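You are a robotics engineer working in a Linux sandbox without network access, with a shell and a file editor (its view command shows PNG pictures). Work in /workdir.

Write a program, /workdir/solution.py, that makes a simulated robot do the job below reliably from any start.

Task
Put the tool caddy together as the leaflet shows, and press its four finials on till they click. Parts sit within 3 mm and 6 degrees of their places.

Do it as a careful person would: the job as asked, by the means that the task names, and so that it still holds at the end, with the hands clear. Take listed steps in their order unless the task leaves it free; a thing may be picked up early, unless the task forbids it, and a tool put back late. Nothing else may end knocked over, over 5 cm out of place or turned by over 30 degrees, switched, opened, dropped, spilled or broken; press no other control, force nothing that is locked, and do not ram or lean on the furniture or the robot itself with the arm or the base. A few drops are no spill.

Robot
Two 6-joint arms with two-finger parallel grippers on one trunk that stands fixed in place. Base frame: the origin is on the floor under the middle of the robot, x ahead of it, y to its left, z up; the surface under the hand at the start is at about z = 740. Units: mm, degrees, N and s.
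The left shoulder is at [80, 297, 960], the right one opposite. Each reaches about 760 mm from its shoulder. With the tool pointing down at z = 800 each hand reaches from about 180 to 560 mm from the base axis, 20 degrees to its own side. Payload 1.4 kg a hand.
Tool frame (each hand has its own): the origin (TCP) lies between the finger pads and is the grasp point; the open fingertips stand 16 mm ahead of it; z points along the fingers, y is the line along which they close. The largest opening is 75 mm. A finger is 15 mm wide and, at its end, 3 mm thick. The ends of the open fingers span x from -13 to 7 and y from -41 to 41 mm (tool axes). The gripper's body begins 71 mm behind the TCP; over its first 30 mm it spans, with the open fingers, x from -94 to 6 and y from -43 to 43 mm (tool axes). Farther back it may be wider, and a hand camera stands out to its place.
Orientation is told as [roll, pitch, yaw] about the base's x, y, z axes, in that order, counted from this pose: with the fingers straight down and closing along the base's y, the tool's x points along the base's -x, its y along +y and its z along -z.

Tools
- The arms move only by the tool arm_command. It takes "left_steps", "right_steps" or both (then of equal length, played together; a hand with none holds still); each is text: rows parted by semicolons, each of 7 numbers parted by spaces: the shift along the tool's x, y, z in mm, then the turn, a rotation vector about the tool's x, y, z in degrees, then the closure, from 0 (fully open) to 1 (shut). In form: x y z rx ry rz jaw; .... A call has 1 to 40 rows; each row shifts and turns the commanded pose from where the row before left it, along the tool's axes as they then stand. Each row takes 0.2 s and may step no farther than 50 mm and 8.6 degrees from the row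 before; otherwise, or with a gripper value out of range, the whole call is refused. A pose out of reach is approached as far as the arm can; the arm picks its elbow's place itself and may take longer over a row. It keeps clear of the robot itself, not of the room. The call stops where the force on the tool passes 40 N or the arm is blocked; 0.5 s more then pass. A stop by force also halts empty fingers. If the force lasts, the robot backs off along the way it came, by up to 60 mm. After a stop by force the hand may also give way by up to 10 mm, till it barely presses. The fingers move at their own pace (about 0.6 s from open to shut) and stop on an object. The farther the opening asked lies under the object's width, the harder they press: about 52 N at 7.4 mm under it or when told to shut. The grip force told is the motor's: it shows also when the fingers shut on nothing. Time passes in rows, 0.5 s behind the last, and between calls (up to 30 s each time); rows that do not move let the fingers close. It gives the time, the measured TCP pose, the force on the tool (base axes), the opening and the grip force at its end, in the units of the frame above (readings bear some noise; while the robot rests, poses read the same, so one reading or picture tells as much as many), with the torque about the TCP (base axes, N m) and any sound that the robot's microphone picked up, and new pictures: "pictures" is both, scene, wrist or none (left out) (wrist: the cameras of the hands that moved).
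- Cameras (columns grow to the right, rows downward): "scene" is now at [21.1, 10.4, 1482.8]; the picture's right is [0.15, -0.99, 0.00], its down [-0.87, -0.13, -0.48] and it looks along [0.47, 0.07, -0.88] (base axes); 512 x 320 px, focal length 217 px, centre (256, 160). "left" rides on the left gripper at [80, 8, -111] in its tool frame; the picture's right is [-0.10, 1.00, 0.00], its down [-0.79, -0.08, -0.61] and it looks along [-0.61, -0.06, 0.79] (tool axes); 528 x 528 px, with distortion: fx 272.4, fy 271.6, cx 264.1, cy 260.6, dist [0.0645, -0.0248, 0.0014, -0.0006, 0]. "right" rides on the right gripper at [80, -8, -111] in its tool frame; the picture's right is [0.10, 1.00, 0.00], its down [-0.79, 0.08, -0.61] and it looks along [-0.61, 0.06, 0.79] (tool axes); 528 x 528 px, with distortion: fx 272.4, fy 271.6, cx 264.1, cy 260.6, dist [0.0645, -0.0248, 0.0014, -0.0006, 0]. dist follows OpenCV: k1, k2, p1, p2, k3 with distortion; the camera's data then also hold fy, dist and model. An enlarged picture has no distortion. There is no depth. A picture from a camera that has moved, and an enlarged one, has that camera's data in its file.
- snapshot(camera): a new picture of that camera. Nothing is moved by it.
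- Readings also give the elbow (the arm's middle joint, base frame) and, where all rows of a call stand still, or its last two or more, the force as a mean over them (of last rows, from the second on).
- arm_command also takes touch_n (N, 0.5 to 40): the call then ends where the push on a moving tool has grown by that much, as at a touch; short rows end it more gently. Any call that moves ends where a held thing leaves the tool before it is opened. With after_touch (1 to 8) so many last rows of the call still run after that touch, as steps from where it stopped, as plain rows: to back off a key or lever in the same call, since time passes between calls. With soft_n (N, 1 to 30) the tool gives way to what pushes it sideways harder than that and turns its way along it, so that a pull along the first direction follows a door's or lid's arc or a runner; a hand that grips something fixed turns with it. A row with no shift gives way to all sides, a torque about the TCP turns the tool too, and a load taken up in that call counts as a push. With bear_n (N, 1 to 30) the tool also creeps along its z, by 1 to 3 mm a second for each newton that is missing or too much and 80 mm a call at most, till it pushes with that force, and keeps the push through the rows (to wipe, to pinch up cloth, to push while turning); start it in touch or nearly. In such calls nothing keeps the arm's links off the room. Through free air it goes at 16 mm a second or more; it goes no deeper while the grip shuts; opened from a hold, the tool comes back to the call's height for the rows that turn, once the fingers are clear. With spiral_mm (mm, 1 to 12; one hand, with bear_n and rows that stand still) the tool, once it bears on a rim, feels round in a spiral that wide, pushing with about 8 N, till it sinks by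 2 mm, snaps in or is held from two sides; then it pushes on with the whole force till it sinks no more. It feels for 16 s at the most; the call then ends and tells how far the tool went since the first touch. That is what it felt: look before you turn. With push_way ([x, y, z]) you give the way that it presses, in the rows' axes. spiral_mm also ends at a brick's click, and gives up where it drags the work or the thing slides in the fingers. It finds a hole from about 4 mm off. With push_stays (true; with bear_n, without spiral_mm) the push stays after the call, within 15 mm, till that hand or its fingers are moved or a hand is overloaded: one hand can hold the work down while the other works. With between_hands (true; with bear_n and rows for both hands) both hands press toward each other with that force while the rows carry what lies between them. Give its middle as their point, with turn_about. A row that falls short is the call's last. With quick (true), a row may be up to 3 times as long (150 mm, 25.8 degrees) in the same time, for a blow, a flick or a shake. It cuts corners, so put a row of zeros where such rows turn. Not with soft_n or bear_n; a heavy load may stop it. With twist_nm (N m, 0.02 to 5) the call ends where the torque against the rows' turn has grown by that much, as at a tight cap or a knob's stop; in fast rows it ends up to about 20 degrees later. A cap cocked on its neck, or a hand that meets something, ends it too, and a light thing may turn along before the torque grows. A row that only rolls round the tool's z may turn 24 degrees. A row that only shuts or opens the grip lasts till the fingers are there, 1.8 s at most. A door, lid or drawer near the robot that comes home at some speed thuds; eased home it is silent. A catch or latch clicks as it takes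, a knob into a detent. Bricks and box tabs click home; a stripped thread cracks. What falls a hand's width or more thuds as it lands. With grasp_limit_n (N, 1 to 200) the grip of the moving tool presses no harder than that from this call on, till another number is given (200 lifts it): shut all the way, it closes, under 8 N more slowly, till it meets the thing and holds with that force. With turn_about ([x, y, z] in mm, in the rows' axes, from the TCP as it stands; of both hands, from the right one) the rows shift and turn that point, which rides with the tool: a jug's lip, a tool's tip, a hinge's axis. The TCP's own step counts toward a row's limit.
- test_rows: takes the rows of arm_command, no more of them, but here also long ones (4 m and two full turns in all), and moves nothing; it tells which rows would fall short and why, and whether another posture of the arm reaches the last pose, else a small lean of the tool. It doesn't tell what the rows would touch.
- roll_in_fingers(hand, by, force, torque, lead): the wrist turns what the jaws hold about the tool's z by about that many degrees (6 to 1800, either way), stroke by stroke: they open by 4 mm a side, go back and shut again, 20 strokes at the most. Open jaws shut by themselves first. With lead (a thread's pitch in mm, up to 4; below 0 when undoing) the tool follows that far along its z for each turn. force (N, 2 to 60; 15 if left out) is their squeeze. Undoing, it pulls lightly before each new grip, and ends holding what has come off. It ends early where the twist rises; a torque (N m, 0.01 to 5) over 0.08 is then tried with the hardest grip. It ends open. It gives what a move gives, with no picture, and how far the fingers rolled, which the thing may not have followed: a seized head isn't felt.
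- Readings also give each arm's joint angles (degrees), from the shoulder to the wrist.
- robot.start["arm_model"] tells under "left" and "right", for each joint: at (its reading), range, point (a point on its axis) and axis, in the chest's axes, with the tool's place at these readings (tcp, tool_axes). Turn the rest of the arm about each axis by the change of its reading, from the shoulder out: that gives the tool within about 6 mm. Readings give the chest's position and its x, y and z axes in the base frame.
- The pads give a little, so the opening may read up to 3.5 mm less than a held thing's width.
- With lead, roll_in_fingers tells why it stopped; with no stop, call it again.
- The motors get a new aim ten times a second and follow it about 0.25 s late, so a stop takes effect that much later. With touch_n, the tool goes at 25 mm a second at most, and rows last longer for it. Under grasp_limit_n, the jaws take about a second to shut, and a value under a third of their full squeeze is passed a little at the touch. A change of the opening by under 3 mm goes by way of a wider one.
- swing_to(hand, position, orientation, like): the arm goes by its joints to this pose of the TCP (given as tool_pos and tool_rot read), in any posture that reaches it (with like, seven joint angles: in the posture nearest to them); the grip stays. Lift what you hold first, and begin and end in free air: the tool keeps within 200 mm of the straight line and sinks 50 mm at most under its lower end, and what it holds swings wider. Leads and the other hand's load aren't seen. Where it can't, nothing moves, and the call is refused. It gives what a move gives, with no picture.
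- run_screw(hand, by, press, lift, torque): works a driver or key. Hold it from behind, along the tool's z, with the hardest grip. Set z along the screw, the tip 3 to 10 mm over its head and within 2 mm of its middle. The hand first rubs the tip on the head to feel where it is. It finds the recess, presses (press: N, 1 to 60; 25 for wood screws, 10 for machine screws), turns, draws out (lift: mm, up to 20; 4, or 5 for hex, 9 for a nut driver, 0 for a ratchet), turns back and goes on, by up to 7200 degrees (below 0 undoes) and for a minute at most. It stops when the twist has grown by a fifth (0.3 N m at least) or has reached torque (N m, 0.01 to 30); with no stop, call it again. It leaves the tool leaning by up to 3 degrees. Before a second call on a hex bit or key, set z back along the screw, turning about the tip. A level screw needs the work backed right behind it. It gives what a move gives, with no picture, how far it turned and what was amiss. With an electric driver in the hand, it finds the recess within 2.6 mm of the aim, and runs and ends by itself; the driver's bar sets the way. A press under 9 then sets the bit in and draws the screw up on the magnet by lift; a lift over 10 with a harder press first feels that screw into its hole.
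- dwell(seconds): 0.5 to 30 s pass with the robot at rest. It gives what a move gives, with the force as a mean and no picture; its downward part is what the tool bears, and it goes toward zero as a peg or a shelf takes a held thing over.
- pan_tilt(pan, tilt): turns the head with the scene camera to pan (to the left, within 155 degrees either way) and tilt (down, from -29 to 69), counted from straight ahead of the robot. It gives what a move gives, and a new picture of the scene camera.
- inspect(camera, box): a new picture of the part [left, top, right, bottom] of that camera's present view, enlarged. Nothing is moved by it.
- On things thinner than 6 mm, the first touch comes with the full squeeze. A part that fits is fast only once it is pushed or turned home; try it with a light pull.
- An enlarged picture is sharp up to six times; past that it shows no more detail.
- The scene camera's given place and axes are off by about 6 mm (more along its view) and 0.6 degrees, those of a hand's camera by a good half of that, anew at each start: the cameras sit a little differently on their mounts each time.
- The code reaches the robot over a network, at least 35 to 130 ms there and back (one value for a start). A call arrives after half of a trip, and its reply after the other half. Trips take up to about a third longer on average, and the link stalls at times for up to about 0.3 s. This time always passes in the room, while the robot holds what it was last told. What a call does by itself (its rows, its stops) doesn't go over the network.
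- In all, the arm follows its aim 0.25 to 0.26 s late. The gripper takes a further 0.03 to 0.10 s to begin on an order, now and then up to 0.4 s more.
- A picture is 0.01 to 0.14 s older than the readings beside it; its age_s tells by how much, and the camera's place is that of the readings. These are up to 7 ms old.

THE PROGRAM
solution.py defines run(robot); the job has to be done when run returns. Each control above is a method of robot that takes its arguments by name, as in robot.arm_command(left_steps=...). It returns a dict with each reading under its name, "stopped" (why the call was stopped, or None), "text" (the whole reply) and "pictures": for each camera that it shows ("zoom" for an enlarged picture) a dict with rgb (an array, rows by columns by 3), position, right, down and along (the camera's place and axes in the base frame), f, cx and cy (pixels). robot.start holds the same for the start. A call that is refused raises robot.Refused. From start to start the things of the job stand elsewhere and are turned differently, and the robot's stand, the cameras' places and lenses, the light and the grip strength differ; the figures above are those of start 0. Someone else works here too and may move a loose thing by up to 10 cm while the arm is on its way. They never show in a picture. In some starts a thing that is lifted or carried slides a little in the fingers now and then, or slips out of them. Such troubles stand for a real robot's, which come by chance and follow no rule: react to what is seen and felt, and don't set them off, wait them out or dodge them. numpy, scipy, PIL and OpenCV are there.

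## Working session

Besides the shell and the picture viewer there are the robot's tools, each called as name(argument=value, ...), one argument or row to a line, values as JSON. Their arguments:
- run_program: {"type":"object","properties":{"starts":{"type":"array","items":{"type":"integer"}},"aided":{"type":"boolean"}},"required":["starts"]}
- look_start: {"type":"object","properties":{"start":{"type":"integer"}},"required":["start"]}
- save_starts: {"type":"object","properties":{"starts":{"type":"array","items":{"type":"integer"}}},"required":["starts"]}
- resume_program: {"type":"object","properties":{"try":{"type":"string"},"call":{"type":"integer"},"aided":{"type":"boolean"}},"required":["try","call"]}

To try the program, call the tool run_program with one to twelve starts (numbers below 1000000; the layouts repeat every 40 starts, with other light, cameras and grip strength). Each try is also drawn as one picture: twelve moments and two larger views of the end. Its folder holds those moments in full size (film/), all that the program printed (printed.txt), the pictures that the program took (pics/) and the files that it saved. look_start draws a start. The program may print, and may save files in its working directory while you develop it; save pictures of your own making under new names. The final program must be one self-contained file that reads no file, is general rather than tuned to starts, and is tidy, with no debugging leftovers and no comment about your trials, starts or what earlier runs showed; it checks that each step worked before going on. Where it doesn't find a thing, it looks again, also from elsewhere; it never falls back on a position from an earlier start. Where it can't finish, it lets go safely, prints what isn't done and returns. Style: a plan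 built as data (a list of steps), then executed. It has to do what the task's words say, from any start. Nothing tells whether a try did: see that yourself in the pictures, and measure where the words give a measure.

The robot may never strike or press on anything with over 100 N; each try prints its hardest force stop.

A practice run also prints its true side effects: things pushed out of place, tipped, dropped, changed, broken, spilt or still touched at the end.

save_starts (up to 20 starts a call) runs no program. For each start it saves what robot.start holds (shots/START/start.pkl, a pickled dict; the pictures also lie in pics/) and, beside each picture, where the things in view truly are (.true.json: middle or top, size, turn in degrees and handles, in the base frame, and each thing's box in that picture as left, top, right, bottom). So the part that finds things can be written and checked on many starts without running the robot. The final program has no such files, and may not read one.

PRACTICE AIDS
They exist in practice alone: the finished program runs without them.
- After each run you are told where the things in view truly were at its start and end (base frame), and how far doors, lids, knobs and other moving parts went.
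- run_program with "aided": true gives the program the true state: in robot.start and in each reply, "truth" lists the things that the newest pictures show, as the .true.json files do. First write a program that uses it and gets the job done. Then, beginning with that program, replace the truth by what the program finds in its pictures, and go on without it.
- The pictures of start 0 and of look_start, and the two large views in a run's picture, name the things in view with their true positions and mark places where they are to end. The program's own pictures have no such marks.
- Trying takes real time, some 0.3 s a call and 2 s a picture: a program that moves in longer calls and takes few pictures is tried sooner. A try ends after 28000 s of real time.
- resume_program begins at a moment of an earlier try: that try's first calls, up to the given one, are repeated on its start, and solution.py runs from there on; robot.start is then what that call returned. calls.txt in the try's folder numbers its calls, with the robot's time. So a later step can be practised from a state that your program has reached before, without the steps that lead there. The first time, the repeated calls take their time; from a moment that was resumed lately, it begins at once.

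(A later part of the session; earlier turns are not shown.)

run_program(
  starts=[283,287,288,291,295,296,298,299,282,284,281,292],
)

```text
start 283: the program ran to its end; ended at 1477 s after 776 calls; force stops 0; side effects: none; picture: runs/032_start283/film.png
truly, at the start (base frame, mm): caddy base middle [520.0, 26.0, 748.0], turned 34.0 degrees; grooved post middle [595.0, -219.0, 793.0], turned -108.0 degrees; grooved post middle [576.0, -274.0, 793.0], turned 162.0 degrees; grooved post middle [558.0, -329.0, 793.0], turned -18.0 degrees; grooved post middle [540.0, -384.0, 793.0], turned -108.0 degrees; cross divider middle [489.0, 234.0, 777.0], turned -84.0 degrees; short panel middle [572.0, 243.0, 781.0], turned -84.0 degrees; long panel middle [656.0, 252.0, 781.0], turned -84.0 degrees; cross divider middle [531.0, 238.0, 777.0], turned -84.0 degrees; short panel middle [614.0, 248.0, 781.0], turned -84.0 degrees; long panel middle [698.0, 257.0, 781.0], turned -84.0 degrees; handle board middle [739.0, 262.0, 807.0], turned -84.0 degrees; turned finial middle [456.0, -185.0, 753.0], turned 145.0 degrees; turned finial middle [518.0, -460.0, 753.0], turned 86.0 degrees; turned finial middle [389.0, -134.0, 753.0], turned 75.0 degrees; turned finial middle [459.0, -454.0, 753.0], turned -146.0 degrees
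truly, at the end (base frame, mm): caddy base middle [406.0, 29.0, 748.0], turned 4.0 degrees; grooved post middle [327.0, -29.0, 789.0], turned 4.0 degrees; grooved post middle [486.0, 88.0, 789.0], turned -176.0 degrees; grooved post middle [493.0, -18.0, 789.0], turned 94.0 degrees; grooved post middle [320.0, 77.0, 789.0], turned -86.0 degrees; cross divider middle [434.0, 31.0, 780.0], turned -86.0 degrees; short panel middle [489.0, 34.0, 791.0], turned -87.0 degrees; long panel middle [409.0, -24.0, 791.0], turned 4.0 degrees; cross divider middle [378.0, 28.0, 780.0], turned -86.0 degrees; short panel middle [323.0, 24.0, 791.0], turned -86.0 degrees; long panel middle [402.0, 83.0, 791.0], turned 4.0 degrees; handle board middle [407.0, 30.0, 817.0], turned 4.0 degrees; turned finial middle [320.0, 77.0, 839.0], turned 178.0 degrees; turned finial middle [493.0, -18.0, 839.0], turned 154.0 degrees; turned finial middle [486.0, 88.0, 839.0], turned 73.0 degrees; turned finial middle [327.0, -29.0, 839.0], turned -170.0 degrees
The caddy is put together.
real 3122 s, calls 776

start 287: the program ran to its end; ended at 1239 s after 611 calls; force stops 0; side effects: none; picture: runs/032_start287/film.png
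truly, at the start (base frame, mm): caddy base middle [358.0, 34.0, 748.0], turned -18.0 degrees; grooved post middle [438.0, -243.0, 793.0], turned -111.0 degrees; grooved post middle [417.0, -297.0, 793.0], turned 159.0 degrees; grooved post middle [396.0, -351.0, 793.0], turned -21.0 degrees; grooved post middle [375.0, -406.0, 793.0], turned -111.0 degrees; cross divider middle [362.0, 305.0, 777.0], turned -99.0 degrees; short panel middle [445.0, 292.0, 781.0], turned -99.0 degrees; long panel middle [528.0, 280.0, 781.0], turned -99.0 degrees; cross divider middle [404.0, 298.0, 777.0], turned -99.0 degrees; short panel middle [487.0, 286.0, 781.0], turned -99.0 degrees; long panel middle [570.0, 273.0, 781.0], turned -99.0 degrees; handle board middle [611.0, 267.0, 807.0], turned -99.0 degrees; turned finial middle [447.0, -165.0, 753.0], turned -78.0 degrees; turned finial middle [348.0, -101.0, 753.0], turned -20.0 degrees; turned finial middle [299.0, -203.0, 753.0], turned -70.0 degrees; turned finial middle [301.0, -359.0, 753.0], turned 36.0 degrees
truly, at the end (base frame, mm): caddy base middle [358.0, 34.0, 748.0], turned -18.0 degrees; grooved post middle [296.0, 111.0, 789.0], turned -109.0 degrees; grooved post middle [454.0, 58.0, 789.0], turned 162.0 degrees; grooved post middle [420.0, -42.0, 789.0], turned 72.0 degrees; grooved post middle [262.0, 11.0, 789.0], turned -18.0 degrees; cross divider middle [384.0, 25.0, 780.0], turned 72.0 degrees; short panel middle [437.0, 7.0, 791.0], turned 72.0 degrees; long panel middle [375.0, 84.0, 791.0], turned 161.0 degrees; cross divider middle [331.0, 43.0, 780.0], turned 71.0 degrees; short panel middle [279.0, 60.0, 791.0], turned 71.0 degrees; long panel middle [341.0, -16.0, 791.0], turned 161.0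 degrees; handle board middle [357.0, 34.0, 817.0], turned 161.0 degrees; turned finial middle [262.0, 11.0, 839.0], turned -67.0 degrees; turned finial middle [454.0, 58.0, 839.0], turned 66.0 degrees; turned finial middle [296.0, 111.0, 839.0], turned -30.0 degrees; turned finial middle [420.0, -42.0, 839.0], turned 49.0 degrees
The caddy is put together.
real 2388 s, calls 611

start 288: the program ran to its end; ended at 1511 s after 742 calls; force stops 0; side effects: none; picture: runs/032_start288/film.png
truly, at the start (base frame, mm): caddy base middle [539.0, 99.0, 748.0], turned 84.0 degrees; grooved post middle [556.0, -126.0, 793.0], turned -89.0 degrees; grooved post middle [558.0, -184.0, 793.0], turned -179.0 degrees; grooved post middle [559.0, -242.0, 793.0], turned 1.0 degrees; grooved post middle [561.0, -300.0, 793.0], turned -89.0 degrees; cross divider middle [361.0, 382.0, 777.0], turned -101.0 degrees; short panel middle [443.0, 366.0, 781.0], turned -101.0 degrees; long panel middle [526.0, 351.0, 781.0], turned -101.0 degrees; cross divider middle [402.0, 374.0, 777.0], turned -101.0 degrees; short panel middle [484.0, 358.0, 781.0], turned -101.0 degrees; long panel middle [567.0, 343.0, 781.0], turned -101.0 degrees; handle board middle [608.0, 335.0, 807.0], turned -101.0 degrees; turned finial middle [323.0, -156.0, 753.0], turned 94.0 degrees; turned finial middle [377.0, -52.0, 753.0], turned 101.0 degrees; turned finial middle [645.0, -60.0, 753.0], turned -173.0 degrees; turned finial middle [417.0, -123.0, 753.0], turned 157.0 degrees
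truly, at the end (base frame, mm): caddy base middle [386.0, -11.0, 748.0], turned 84.0 degrees; grooved post middle [325.0, -88.0, 789.0], turned -6.0 degrees; grooved post middle [448.0, 67.0, 789.0], turned 174.0 degrees; grooved post middle [431.0, -99.0, 789.0], turned 84.0 degrees; grooved post middle [342.0, 78.0, 789.0], turned -96.0 degrees; cross divider middle [383.0, -40.0, 780.0], turned 174.0 degrees; short panel middle [378.0, -94.0, 791.0], turned 174.0 degrees; long panel middle [439.0, -16.0, 791.0], turned 84.0 degrees; cross divider middle [388.0, 16.0, 780.0], turned 174.0 degrees; short panel middle [395.0, 72.0, 791.0], turned 174.0 degrees; long panel middle [333.0, -5.0, 791.0], turned -96.0 degrees; handle board middle [385.0, -12.0, 817.0], turned 84.0 degrees; turned finial middle [342.0, 78.0, 839.0], turned -92.0 degrees; turned finial middle [325.0, -88.0, 839.0], turned -172.0 degrees; turned finial middle [448.0, 67.0, 839.0], turned 152.0 degrees; turned finial middle [431.0, -99.0, 839.0], turned 74.0 degrees
The caddy is put together.
real 2946 s, calls 742

start 291: the program ran to its end; ended at 1286 s after 657 calls; force stops 0; side effects: none; picture: runs/032_start291/film.png
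truly, at the start (base frame, mm): caddy base middle [339.0, 101.0, 748.0], turned -133.0 degrees; grooved post middle [413.0, -150.0, 793.0], turned -104.0 degrees; grooved post middle [399.0, -206.0, 793.0], turned 166.0 degrees; grooved post middle [385.0, -262.0, 793.0], turned -14.0 degrees; grooved post middle [371.0, -319.0, 793.0], turned -104.0 degrees; cross divider middle [371.0, 401.0, 777.0], turned -113.0 degrees; short panel middle [448.0, 368.0, 781.0], turned -113.0 degrees; long panel middle [525.0, 335.0, 781.0], turned -113.0 degrees; cross divider middle [410.0, 385.0, 777.0], turned -113.0 degrees; short panel middle [487.0, 352.0, 781.0], turned -113.0 degrees; long panel middle [564.0, 318.0, 781.0], turned -113.0 degrees; handle board middle [603.0, 302.0, 807.0], turned -113.0 degrees; turned finial middle [528.0, -96.0, 753.0], turned 67.0 degrees; turned finial middle [521.0, -267.0, 753.0], turned 84.0 degrees; turned finial middle [648.0, -297.0, 753.0], turned 158.0 degrees; turned finial middle [350.0, -59.0, 753.0], turned 156.0 degrees
truly, at the end (base frame, mm): caddy base middle [339.0, 101.0, 748.0], turned -133.0 degrees; grooved post middle [358.0, 198.0, 789.0], turned -133.0 degrees; grooved post middle [435.0, 126.0, 789.0], turned 137.0 degrees; grooved post middle [321.0, 5.0, 789.0], turned 47.0 degrees; grooved post middle [244.0, 77.0, 789.0], turned -43.0 degrees; cross divider middle [319.0, 81.0, 780.0], turned 137.0 degrees; short panel middle [282.0, 41.0, 791.0], turned 137.0 degrees; long panel middle [377.0, 65.0, 791.0], turned -133.0 degrees; cross divider middle [358.0, 122.0, 780.0], turned 137.0 degrees; short panel middle [396.0, 162.0, 791.0], turned 137.0 degrees; long panel middle [300.0, 138.0, 791.0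], turned -133.0 degrees; handle board middle [338.0, 102.0, 817.0], turned -133.0 degrees; turned finial middle [321.0, 5.0, 839.0], turned 135.0 degrees; turned finial middle [244.0, 77.0, 839.0], turned 176.0 degrees; turned finial middle [358.0, 198.0, 839.0], turned 121.0 degrees; turned finial middle [435.0, 126.0, 839.0], turned -172.0 degrees
Trouble in the step 'press the four finials on': the finial is not where it was.
The caddy is put together.
real 2598 s, calls 657

start 295: the program ran to its end; ended at 1322 s after 685 calls; force stops 0; side effects: none; picture: runs/032_start295/film.png
truly, at the start (base frame, mm): caddy base middle [496.0, 114.0, 748.0], turned -163.0 degrees; grooved post middle [494.0, -162.0, 793.0], turned -88.0 degrees; grooved post middle [496.0, -220.0, 793.0], turned -178.0 degrees; grooved post middle [498.0, -278.0, 793.0], turned 2.0 degrees; grooved post middle [500.0, -336.0, 793.0], turned -88.0 degrees; cross divider middle [355.0, 308.0, 777.0], turned -84.0 degrees; short panel middle [439.0, 316.0, 781.0], turned -84.0 degrees; long panel middle [522.0, 325.0, 781.0], turned -84.0 degrees; cross divider middle [397.0, 312.0, 777.0], turned -84.0 degrees; short panel middle [480.0, 321.0, 781.0], turned -84.0 degrees; long panel middle [564.0, 329.0, 781.0], turned -84.0 degrees; handle board middle [606.0, 333.0, 807.0], turned -84.0 degrees; turned finial middle [596.0, -136.0, 753.0], turned -122.0 degrees; turned finial middle [556.0, -53.0, 753.0], turned 10.0 degrees; turned finial middle [591.0, -382.0, 753.0], turned 163.0 degrees; turned finial middle [432.0, -198.0, 753.0], turned -124.0 degrees
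truly, at the end (base frame, mm): caddy base middle [383.0, 28.0, 748.0], turned -163.0 degrees; grooved post middle [288.0, 54.0, 789.0], turned -73.0 degrees; grooved post middle [446.0, 104.0, 789.0], turned -163.0 degrees; grooved post middle [320.0, -47.0, 789.0], turned 18.0 degrees; cross divider middle [409.0, 37.0, 780.0], turned -73.0 degrees; short panel middle [463.0, 52.0, 791.0], turned -73.0 degrees; long panel middle [399.0, -23.0, 791.0], turned 17.0 degrees; cross divider middle [356.0, 20.0, 780.0], turned -73.0 degrees; short panel middle [303.0, 4.0, 791.0], turned -72.0 degrees; long panel middle [366.0, 79.0, 791.0], turned 18.0 degrees; handle board middle [382.0, 29.0, 817.0], turned 17.0 degrees; turned finial middle [446.0, 104.0, 839.0], turned -74.0 degrees; turned finial middle [478.0, 2.0, 839.0], turned -52.0 degrees; turned finial middle [320.0, -47.0, 839.0], turned -120.0 degrees; turned finial middle [288.0, 54.0, 839.0], turned -60.0 degrees; post rack middle [496.0, -249.0, 750.0], turned -88.0 degrees
The caddy is put together.
real 2689 s, calls 685

start 296: the program ran to its end; ended at 1342 s after 663 calls; force stops 0; side effects: none; picture: runs/032_start296/film.png
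truly, at the start (base frame, mm): caddy base middle [461.0, 58.0, 748.0], turned 93.0 degrees; grooved post middle [455.0, -133.0, 793.0], turned -59.0 degrees; grooved post middle [485.0, -183.0, 793.0], turned -149.0 degrees; grooved post middle [515.0, -232.0, 793.0], turned 31.0 degrees; grooved post middle [545.0, -282.0, 793.0], turned -59.0 degrees; cross divider middle [351.0, 392.0, 777.0], turned -119.0 degrees; short panel middle [425.0, 351.0, 781.0], turned -119.0 degrees; long panel middle [498.0, 310.0, 781.0], turned -119.0 degrees; cross divider middle [388.0, 371.0, 777.0], turned -119.0 degrees; short panel middle [461.0, 330.0, 781.0], turned -119.0 degrees; long panel middle [535.0, 289.0, 781.0], turned -119.0 degrees; handle board middle [571.0, 268.0, 807.0], turned -119.0 degrees; turned finial middle [593.0, -2.0, 753.0], turned 118.0 degrees; turned finial middle [325.0, 5.0, 753.0], turned -156.0 degrees; turned finial middle [385.0, -420.0, 753.0], turned -50.0 degrees; turned finial middle [381.0, -357.0, 753.0], turned 17.0 degrees
truly, at the end (base frame, mm): caddy base middle [368.0, 35.0, 748.0], turned 94.0 degrees; grooved post middle [321.0, -52.0, 789.0], turned 4.0 degrees; grooved post middle [309.0, 114.0, 789.0], turned -86.0 degrees; grooved post middle [415.0, 121.0, 789.0], turned -176.0 degrees; grooved post middle [426.0, -44.0, 789.0], turned 95.0 degrees; cross divider middle [365.0, 63.0, 780.0], turned -176.0 degrees; short panel middle [374.0, -48.0, 791.0], turned -176.0 degrees; long panel middle [420.0, 38.0, 791.0], turned 94.0 degrees; cross divider middle [369.0, 7.0, 780.0], turned -176.0 degrees; short panel middle [362.0, 117.0, 791.0], turned -176.0 degrees; long panel middle [314.0, 31.0, 791.0], turned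 94.0 degrees; handle board middle [367.0, 35.0, 817.0], turned 94.0 degrees; turned finial middle [415.0, 121.0, 839.0], turned -153.0 degrees; turned finial middle [321.0, -52.0, 839.0], turned -91.0 degrees; turned finial middle [309.0, 114.0, 839.0], turned 106.0 degrees; turned finial middle [426.0, -44.0, 839.0], turned -22.0 degrees
The caddy is put together.
real 2612 s, calls 663

start 298: the program ran to its end; ended at 1469 s after 692 calls; force stops 0; side effects: none; picture: runs/032_start298/film.png
truly, at the start (base frame, mm): caddy base middle [363.0, 55.0, 748.0], turned 145.0 degrees; grooved post middle [271.0, -196.0, 793.0], turned -61.0 degrees; grooved post middle [299.0, -247.0, 793.0], turned -151.0 degrees; grooved post middle [327.0, -298.0, 793.0], turned 29.0 degrees; grooved post middle [354.0, -349.0, 793.0], turned -61.0 degrees; cross divider middle [298.0, 327.0, 777.0], turned -99.0 degrees; short panel middle [381.0, 314.0, 781.0], turned -99.0 degrees; long panel middle [464.0, 301.0, 781.0], turned -99.0 degrees; cross divider middle [339.0, 320.0, 777.0], turned -99.0 degrees; short panel middle [422.0, 308.0, 781.0], turned -99.0 degrees; long panel middle [505.0, 295.0, 781.0], turned -99.0 degrees; handle board middle [547.0, 289.0, 807.0], turned -99.0 degrees; turned finial middle [203.0, -126.0, 753.0], turned -92.0 degrees; turned finial middle [360.0, -127.0, 753.0], turned 8.0 degrees; turned finial middle [170.0, 50.0, 753.0], turned 95.0 degrees; turned finial middle [519.0, -263.0, 753.0], turned 62.0 degrees
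truly, at the end (base frame, mm): caddy base middle [389.0, 79.0, 748.0], turned 175.0 degrees; grooved post middle [467.0, 19.0, 789.0], turned 85.0 degrees; grooved post middle [311.0, 139.0, 789.0], turned -95.0 degrees; grooved post middle [477.0, 125.0, 789.0], turned 175.0 degrees; grooved post middle [301.0, 34.0, 789.0], turned -5.0 degrees; cross divider middle [416.0, 77.0, 780.0], turned 85.0 degrees; short panel middle [472.0, 71.0, 791.0], turned 85.0 degrees; long panel middle [394.0, 133.0, 791.0], turned 175.0 degrees; cross divider middle [360.0, 82.0, 780.0], turned 85.0 degrees; short panel middle [306.0, 87.0, 791.0], turned 85.0 degrees; long panel middle [384.0, 26.0, 791.0], turned 175.0 degrees; handle board middle [388.0, 79.0, 817.0], turned 175.0 degrees; turned finial middle [477.0, 125.0, 839.0], turned 61.0 degrees; turned finial middle [467.0, 19.0, 839.0], turned 18.0 degrees; turned finial middle [311.0, 139.0, 839.0], turned 153.0 degrees; turned finial middle [301.0, 34.0, 839.0], turned 16.0 degrees
The caddy is put together.
real 2857 s, calls 692

start 299: the program ran to its end; ended at 1125 s after 559 calls; force stops 0; side effects: none; picture: runs/032_start299/film.png
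truly, at the start (base frame, mm): caddy base middle [281.0, 77.0, 748.0], turned -64.0 degrees; grooved post middle [382.0, -124.0, 793.0], turned -77.0 degrees; grooved post middle [395.0, -181.0, 793.0], turned -167.0 degrees; grooved post middle [407.0, -237.0, 793.0], turned 13.0 degrees; grooved post middle [420.0, -294.0, 793.0], turned -77.0 degrees; cross divider middle [176.0, 304.0, 777.0], turned -77.0 degrees; short panel middle [258.0, 323.0, 781.0], turned -77.0 degrees; long panel middle [340.0, 341.0, 781.0], turned -77.0 degrees; cross divider middle [217.0, 313.0, 777.0], turned -77.0 degrees; short panel middle [299.0, 332.0, 781.0], turned -77.0 degrees; long panel middle [381.0, 351.0, 781.0], turned -77.0 degrees; handle board middle [422.0, 360.0, 807.0], turned -77.0 degrees; turned finial middle [501.0, -172.0, 753.0], turned 179.0 degrees; turned finial middle [247.0, -231.0, 753.0], turned -179.0 degrees; turned finial middle [296.0, -134.0, 753.0], turned -149.0 degrees; turned finial middle [343.0, -387.0, 753.0], turned 17.0 degrees
truly, at the end (base frame, mm): caddy base middle [324.0, -47.0, 748.0], turned -55.0 degrees; grooved post middle [329.0, -145.0, 789.0], turned 35.0 degrees; grooved post middle [416.0, -84.0, 789.0], turned 125.0 degrees; grooved post middle [320.0, 52.0, 789.0], turned -144.0 degrees; grooved post middle [233.0, -10.0, 789.0], turned -55.0 degrees; cross divider middle [308.0, -24.0, 780.0], turned 35.0 degrees; short panel middle [276.0, 20.0, 791.0], turned 35.0 degrees; long panel middle [281.0, -78.0, 791.0], turned -54.0 degrees; cross divider middle [340.0, -69.0, 780.0], turned 35.0 degrees; short panel middle [372.0, -115.0, 791.0], turned 36.0 degrees; long panel middle [368.0, -16.0, 791.0],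 turned -55.0 degrees; handle board middle [408.0, 164.0, 756.0], turned -18.0 degrees; turned finial middle [501.0, -172.0, 753.0], turned 179.0 degrees; turned finial middle [247.0, -231.0, 753.0], turned -179.0 degrees; turned finial middle [303.0, -161.0, 753.0], turned -167.0 degrees; turned finial middle [343.0, -387.0, 753.0], turned 17.0 degrees
Trouble in the step 'set the two dividers into their slots': the divider does not sit right.
Trouble in the step 'set the handle board into the dividers': the base is not where it was.
Trouble in the step 'set the handle board into the dividers': a handle board or its seat is out of reach.
Trouble in the step 'set the handle board into the dividers': the fingers did not shut on the handle board.
Trouble in the step 'set the handle board into the dividers': the fallen handle board is out of reach.
ENOUGH
real 2250 s, calls 559

start 282: the program ran to its end; ended at 1645 s after 803 calls; force stops 0; side effects: none; picture: runs/032_start282/film.png
truly, at the start (base frame, mm): caddy base middle [432.0, 107.0, 748.0], turned 14.0 degrees; grooved post middle [580.0, -40.0, 793.0], turned -107.0 degrees; grooved post middle [563.0, -96.0, 793.0], turned 163.0 degrees; grooved post middle [547.0, -151.0, 793.0], turned -17.0 degrees; grooved post middle [530.0, -207.0, 793.0], turned -107.0 degrees; cross divider middle [343.0, 411.0, 777.0], turned -104.0 degrees; short panel middle [425.0, 391.0, 781.0], turned -104.0 degrees; long panel middle [506.0, 371.0, 781.0], turned -104.0 degrees; cross divider middle [384.0, 401.0, 777.0], turned -104.0 degrees; short panel middle [465.0, 381.0, 781.0], turned -104.0 degrees; long panel middle [547.0, 361.0, 781.0], turned -104.0 degrees; handle board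 middle [588.0, 351.0, 807.0], turned -104.0 degrees; turned finial middle [403.0, -122.0, 753.0], turned -119.0 degrees; turned finial middle [663.0, -145.0, 753.0], turned -147.0 degrees; turned finial middle [537.0, -322.0, 753.0], turned -159.0 degrees; turned finial middle [687.0, -234.0, 753.0], turned -156.0 degrees
truly, at the end (base frame, mm): caddy base middle [432.0, 107.0, 748.0], turned 14.0 degrees; grooved post middle [500.0, 179.0, 789.0], turned -166.0 degrees; grooved post middle [526.0, 76.0, 789.0], turned 104.0 degrees; grooved post middle [364.0, 36.0, 789.0], turned 14.0 degrees; grooved post middle [338.0, 139.0, 789.0], turned -76.0 degrees; cross divider middle [458.0, 114.0, 780.0], turned 104.0 degrees; short panel middle [513.0, 128.0, 791.0], turned 105.0 degrees; long panel middle [444.0, 56.0, 791.0], turned -166.0 degrees; cross divider middle [404.0, 101.0, 780.0], turned 104.0 degrees; short panel middle [351.0, 87.0, 791.0], turned 104.0 degrees; long panel middle [418.0, 159.0, 791.0], turned -166.0 degrees; handle board middle [431.0, 107.0, 817.0], turned -167.0 degrees; turned finial middle [500.0, 179.0, 839.0], turned 148.0 degrees; turned finial middle [526.0, 76.0, 839.0], turned -99.0 degrees; turned finial middle [338.0, 139.0, 839.0], turned -99.0 degrees; turned finial middle [364.0, 36.0, 839.0], turned -155.0 degrees
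Trouble in the step 'press the four finials on': the finial does not sit right.
Trouble in the step 'press the four finials on': the finial has slipped out.
The caddy is put together.
real 3082 s, calls 803

start 284: the program ran to its end; ended at 1332 s after 641 calls; force stops 0; side effects: none; picture: runs/032_start284/film.png
truly, at the start (base frame, mm): caddy base middle [517.0, 2.0, 748.0], turned 16.0 degrees; grooved post middle [412.0, -161.0, 793.0], turned -73.0 degrees; grooved post middle [429.0, -216.0, 793.0], turned -163.0 degrees; grooved post middle [445.0, -272.0, 793.0], turned 17.0 degrees; grooved post middle [462.0, -327.0, 793.0], turned -73.0 degrees; cross divider middle [352.0, 294.0, 777.0], turned -84.0 degrees; short panel middle [436.0, 302.0, 781.0], turned -84.0 degrees; long panel middle [519.0, 311.0, 781.0], turned -84.0 degrees; cross divider middle [394.0, 298.0, 777.0], turned -84.0 degrees; short panel middle [477.0, 307.0, 781.0], turned -84.0 degrees; long panel middle [561.0, 315.0, 781.0], turned -84.0 degrees; handle board middle [603.0, 320.0, 807.0], turned -84.0 degrees; turned finial middle [548.0, -312.0, 753.0], turned -59.0 degrees; turned finial middle [274.0, -453.0, 753.0], turned 126.0 degrees; turned finial middle [324.0, -334.0, 753.0], turned -68.0 degrees; turned finial middle [298.0, -63.0, 753.0], turned -46.0 degrees
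truly, at the end (base frame, mm): caddy base middle [372.0, 63.0, 748.0], turned 52.0 degrees; grooved post middle [279.0, 31.0, 789.0], turned -38.0 degrees; grooved post middle [381.0, 161.0, 789.0], turned -128.0 degrees; grooved post middle [465.0, 96.0, 789.0], turned 143.0 degrees; grooved post middle [363.0, -35.0, 789.0], turned 52.0 degrees; cross divider middle [354.0, 41.0, 780.0], turned -38.0 degrees; short panel middle [320.0, -2.0, 791.0], turned -38.0 degrees; long panel middle [414.0, 30.0, 791.0], turned 52.0 degrees; cross divider middle [388.0, 85.0, 780.0], turned -38.0 degrees; short panel middle [423.0, 128.0, 791.0], turned -37.0 degrees; long panel middle [330.0, 96.0, 791.0], turned 52.0 degrees; handle board middle [371.0, 63.0, 817.0], turned 51.0 degrees; turned finial middle [465.0, 96.0, 839.0], turned -61.0 degrees; turned finial middle [363.0, -35.0, 839.0], turned -151.0 degrees; turned finial middle [279.0, 31.0, 839.0], turned 74.0 degrees; turned finial middle [381.0, 161.0, 839.0], turned 30.0 degrees
Trouble in the step 'stand the four posts in the base': the base is not where it was.
The caddy is put together.
real 2541 s, calls 641

start 281: the program ran to its end; ended at 1350 s after 672 calls; force stops 0; side effects: none; picture: runs/032_start281/film.png
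truly, at the start (base frame, mm): caddy base middle [424.0, 135.0, 748.0], turned 151.0 degrees; grooved post middle [487.0, -73.0, 793.0], turned -84.0 degrees; grooved post middle [494.0, -131.0, 793.0], turned -174.0 degrees; grooved post middle [500.0, -188.0, 793.0], turned 6.0 degrees; grooved post middle [506.0, -246.0, 793.0], turned -84.0 degrees; cross divider middle [361.0, 388.0, 777.0], turned -95.0 degrees; short panel middle [445.0, 380.0, 781.0], turned -95.0 degrees; long panel middle [528.0, 372.0, 781.0], turned -95.0 degrees; cross divider middle [403.0, 384.0, 777.0], turned -95.0 degrees; short panel middle [486.0, 376.0, 781.0], turned -95.0 degrees; long panel middle [570.0, 368.0, 781.0], turned -95.0 degrees; handle board middle [612.0, 365.0, 807.0], turned -95.0 degrees; turned finial middle [422.0, -11.0, 753.0], turned -106.0 degrees; turned finial middle [576.0, -121.0, 753.0], turned 26.0 degrees; turned finial middle [357.0, -78.0, 753.0], turned -110.0 degrees; turned finial middle [622.0, -287.0, 753.0], turned -58.0 degrees
truly, at the end (base frame, mm): caddy base middle [363.0, 103.0, 748.0], turned 151.0 degrees; grooved post middle [315.0, 189.0, 789.0], turned -119.0 degrees; grooved post middle [410.0, 17.0, 789.0], turned 61.0 degrees; grooved post middle [265.0, 96.0, 789.0], turned -29.0 degrees; cross divider middle [388.0, 90.0, 780.0], turned 61.0 degrees; short panel middle [436.0, 64.0, 791.0], turned 61.0 degrees; long panel middle [337.0, 57.0, 791.0], turned 151.0 degrees; cross divider middle [338.0, 116.0, 780.0], turned 61.0 degrees; short panel middle [290.0, 143.0, 791.0], turned 61.0 degrees; long panel middle [388.0, 150.0, 791.0], turned 152.0 degrees; handle board middle [363.0, 103.0, 817.0], turned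 152.0 degrees; turned finial middle [315.0, 189.0, 839.0], turned 23.0 degrees; turned finial middle [265.0, 96.0, 839.0], turned 130.0 degrees; turned finial middle [462.0, 110.0, 839.0], turned -33.0 degrees; turned finial middle [410.0, 17.0, 839.0], turned 46.0 degrees; post rack middle [496.0, -160.0, 750.0], turned -83.0 degrees
The caddy is put together.
real 2583 s, calls 672

start 292: the program ran to its end; ended at 1280 s after 648 calls; force stops 0; side effects: none; picture: runs/032_start292/film.png
truly, at the start (base frame, mm): caddy base middle [468.0, -19.0, 748.0], turned 152.0 degrees; grooved post middle [559.0, -215.0, 793.0], turned -112.0 degrees; grooved post middle [538.0, -269.0, 793.0], turned 158.0 degrees; grooved post middle [517.0, -323.0, 793.0], turned -22.0 degrees; grooved post middle [495.0, -377.0, 793.0], turned -112.0 degrees; cross divider middle [260.0, 276.0, 777.0], turned -72.0 degrees; short panel middle [340.0, 302.0, 781.0], turned -72.0 degrees; long panel middle [420.0, 328.0, 781.0], turned -72.0 degrees; cross divider middle [300.0, 289.0, 777.0], turned -72.0 degrees; short panel middle [380.0, 315.0, 781.0], turned -72.0 degrees; long panel middle [460.0, 341.0, 781.0], turned -72.0 degrees; handle board middle [500.0, 354.0, 807.0], turned -72.0 degrees; turned finial middle [333.0, -257.0, 753.0], turned -159.0 degrees; turned finial middle [389.0, 130.0, 753.0], turned -165.0 degrees; turned finial middle [292.0, -411.0, 753.0], turned 77.0 degrees; turned finial middle [397.0, -227.0, 753.0], turned 121.0 degrees
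truly, at the end (base frame, mm): caddy base middle [377.0, -24.0, 748.0], turned -179.0 degrees; grooved post middle [296.0, -78.0, 789.0], turned 1.0 degrees; grooved post middle [459.0, 31.0, 789.0], turned -179.0 degrees; grooved post middle [462.0, -75.0, 789.0], turned 91.0 degrees; grooved post middle [293.0, 28.0, 789.0], turned -89.0 degrees; cross divider middle [405.0, -23.0, 780.0], turned -89.0 degrees; short panel middle [460.0, -22.0, 791.0], turned -88.0 degrees; long panel middle [378.0, -77.0, 791.0], turned 1.0 degrees; cross divider middle [349.0, -24.0, 780.0], turned -89.0 degrees; short panel middle [294.0, -26.0, 791.0], turned -89.0 degrees; long panel middle [376.0, 30.0, 791.0], turned 1.0 degrees; handle board middle [377.0, -23.0, 817.0], turned 1.0 degrees; turned finial middle [293.0, 28.0, 839.0], turned -113.0 degrees; turned finial middle [459.0, 31.0, 839.0], turned -88.0 degrees; turned finial middle [462.0, -75.0, 839.0], turned 106.0 degrees; turned finial middle [296.0, -78.0, 839.0], turned 70.0 degrees
Trouble in the step 'press the four finials on': the finial is not where it was.
The caddy is put together.
real 2682 s, calls 648
```

```bash
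cd /workdir; grep -n -E "TROUBLE|SLIDE|slide\?|JOB|TAKE UP|divider (True|False)|FOUND" runs/032_start299/log.txt | cut -c1-170
```

```text
15:[10] JOB post 12.42 right [ 408.38 -169.72  760.  ] [ 0.  1. 60.] lean 15.0 [-83. -53.   0.]
48:[46] slide? base now [ 4.44 10.    9.8  10.   10.  ] best [10. 10. 10. 10. 10.] 8.88 17.72
49:[46] SLIDE base [282.89  80.71] -> [312.89  50.71] -0.0 right base 10.84
63:[66] JOB post 12.37 right [ 383.31 -121.05  760.  ] [-0. -1. 60.] lean 15.0 [-83.  53.   0.]
92:[95] JOB post 10.62 right [ 420.94 -291.43  760.  ] [-0. -1. 60.] lean 0.0 [83. 53.  0.]
122:[127] JOB post 10.55 right [ 409.33 -235.23  760.  ] [ 0.  1. 60.] lean 30.0 [ 83. -53.   0.]
152:[161] slide? panel rack now [-17.46  10.    10.    10.  ] best [10. 10. 10. 10.] -27.3 17.6
153:[161] SLIDE panel rack [302.11 334.16] -> [360.63 347.41] 0.0 left short panel 8.35
170:[181] JOB divider 9.88 left [235.73 318.64 746.  ] [14.  0. 44.] lean 0.0 [28.  0. -7.]
206:[218] JOB divider 9.56 left [276.75 326.63 746.  ] [-12.   0.  52.] lean 12.0 [-28.   0.  -7.]
236:[249] TROUBLE the divider does not sit right 
251:[269] divider True [27.61 -0.11 -7.17] 0.2
252:[269] JOB divider 2.47 left [325.84  22.26 749.4 ] [14.  0. 44.] lean 12.0 [-28.   0.  -7.]
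282:[299] JOB long panel 11.85 left [399.84 354.08 746.  ] [-10.   0.  52.] lean 0.0 [ 0. 53.  0.]
330:[336] JOB long panel 3.47 left [440.48 362.77 746.  ] [-10.   0.  64.] lean 12.0 [  0. -53.   0.]
385:[378] JOB short panel 12.19 left [357.82 344.13 745.99] [ 0.  0. 52.] lean 12.0 [-83.   0.   0.]
439:[423] JOB short panel 12.06 left [315.25 335.02 746.  ] [ 0.  0. 52.] lean 12.0 [83.  0.  0.]
506:[483] divider True [27.62  0.08 -7.2 ] 0.28
508:[483] divider True [-28.31   0.07  -7.21] 0.22
509:[483] JOB handle board 11.12 left [478.48 371.61 746.  ] [-8.  0. 70.] lean 24.0 [0. 0. 0.]
524:[496] TROUBLE the base is not where it was 
537:[512] divider True [27.83  0.08 -7.2 ] 0.48
539:[512] divider True [-27.94   0.25  -7.22] 0.47
540:[512] JOB handle board -14.38 left [ 393.14  300.98 1090.42] [-8.  0. 70.] lean 24.0 [0. 0. 0.]
543:[522] TROUBLE a handle board or its seat is out of reach 
554:[534] TAKE UP handle board 11.65 left True 2 [422.27 227.07 810.  ] [ 0.39 -0.11 -0.91]
565:[546] TROUBLE the fingers did not shut on the handle board 
576:[559] TROUBLE the fallen handle board is out of reach 
```

View /workdir/runs/032_start299/film.png

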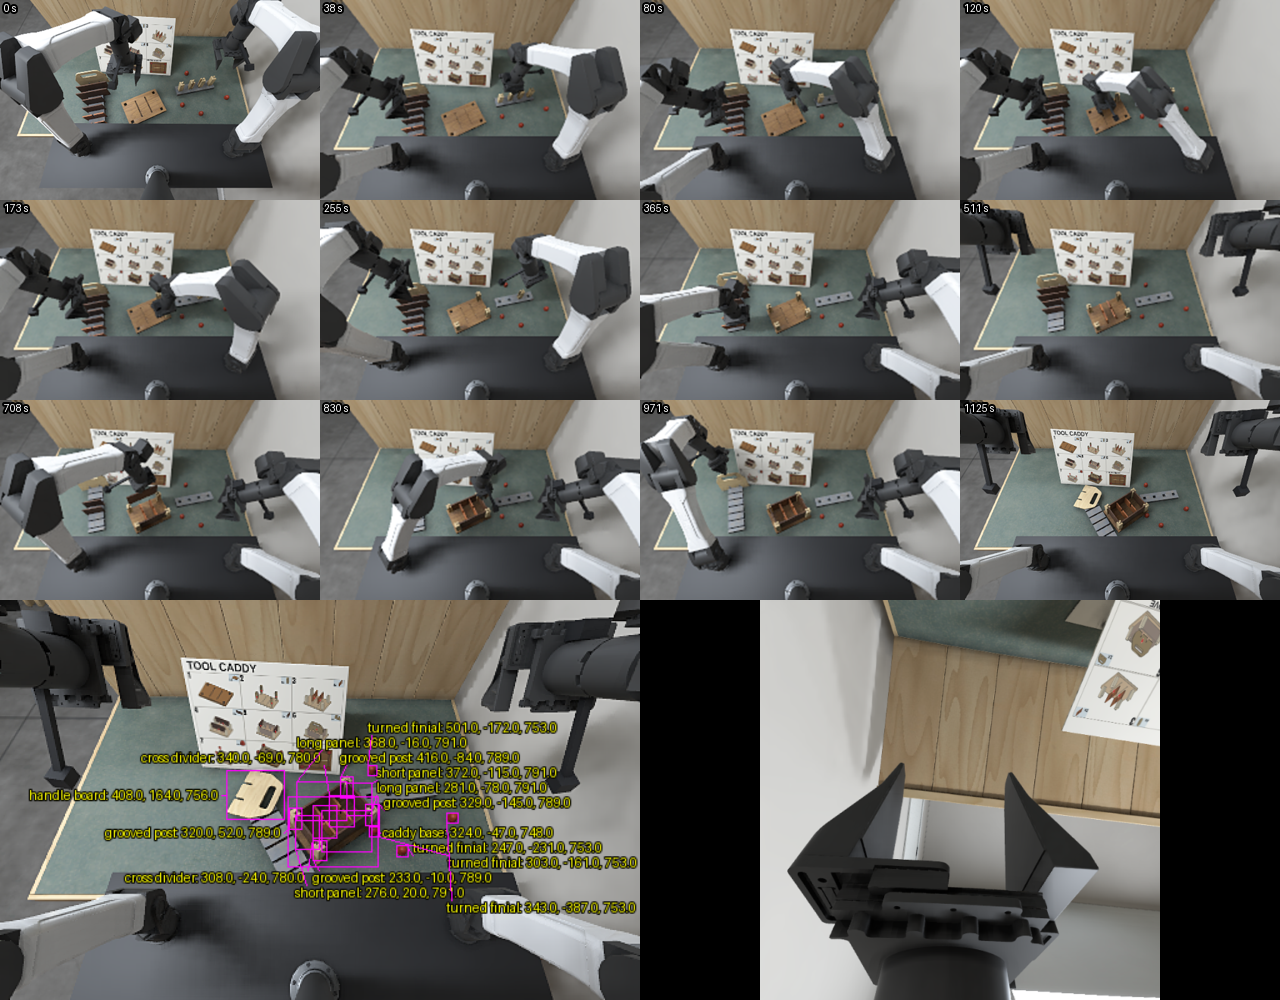

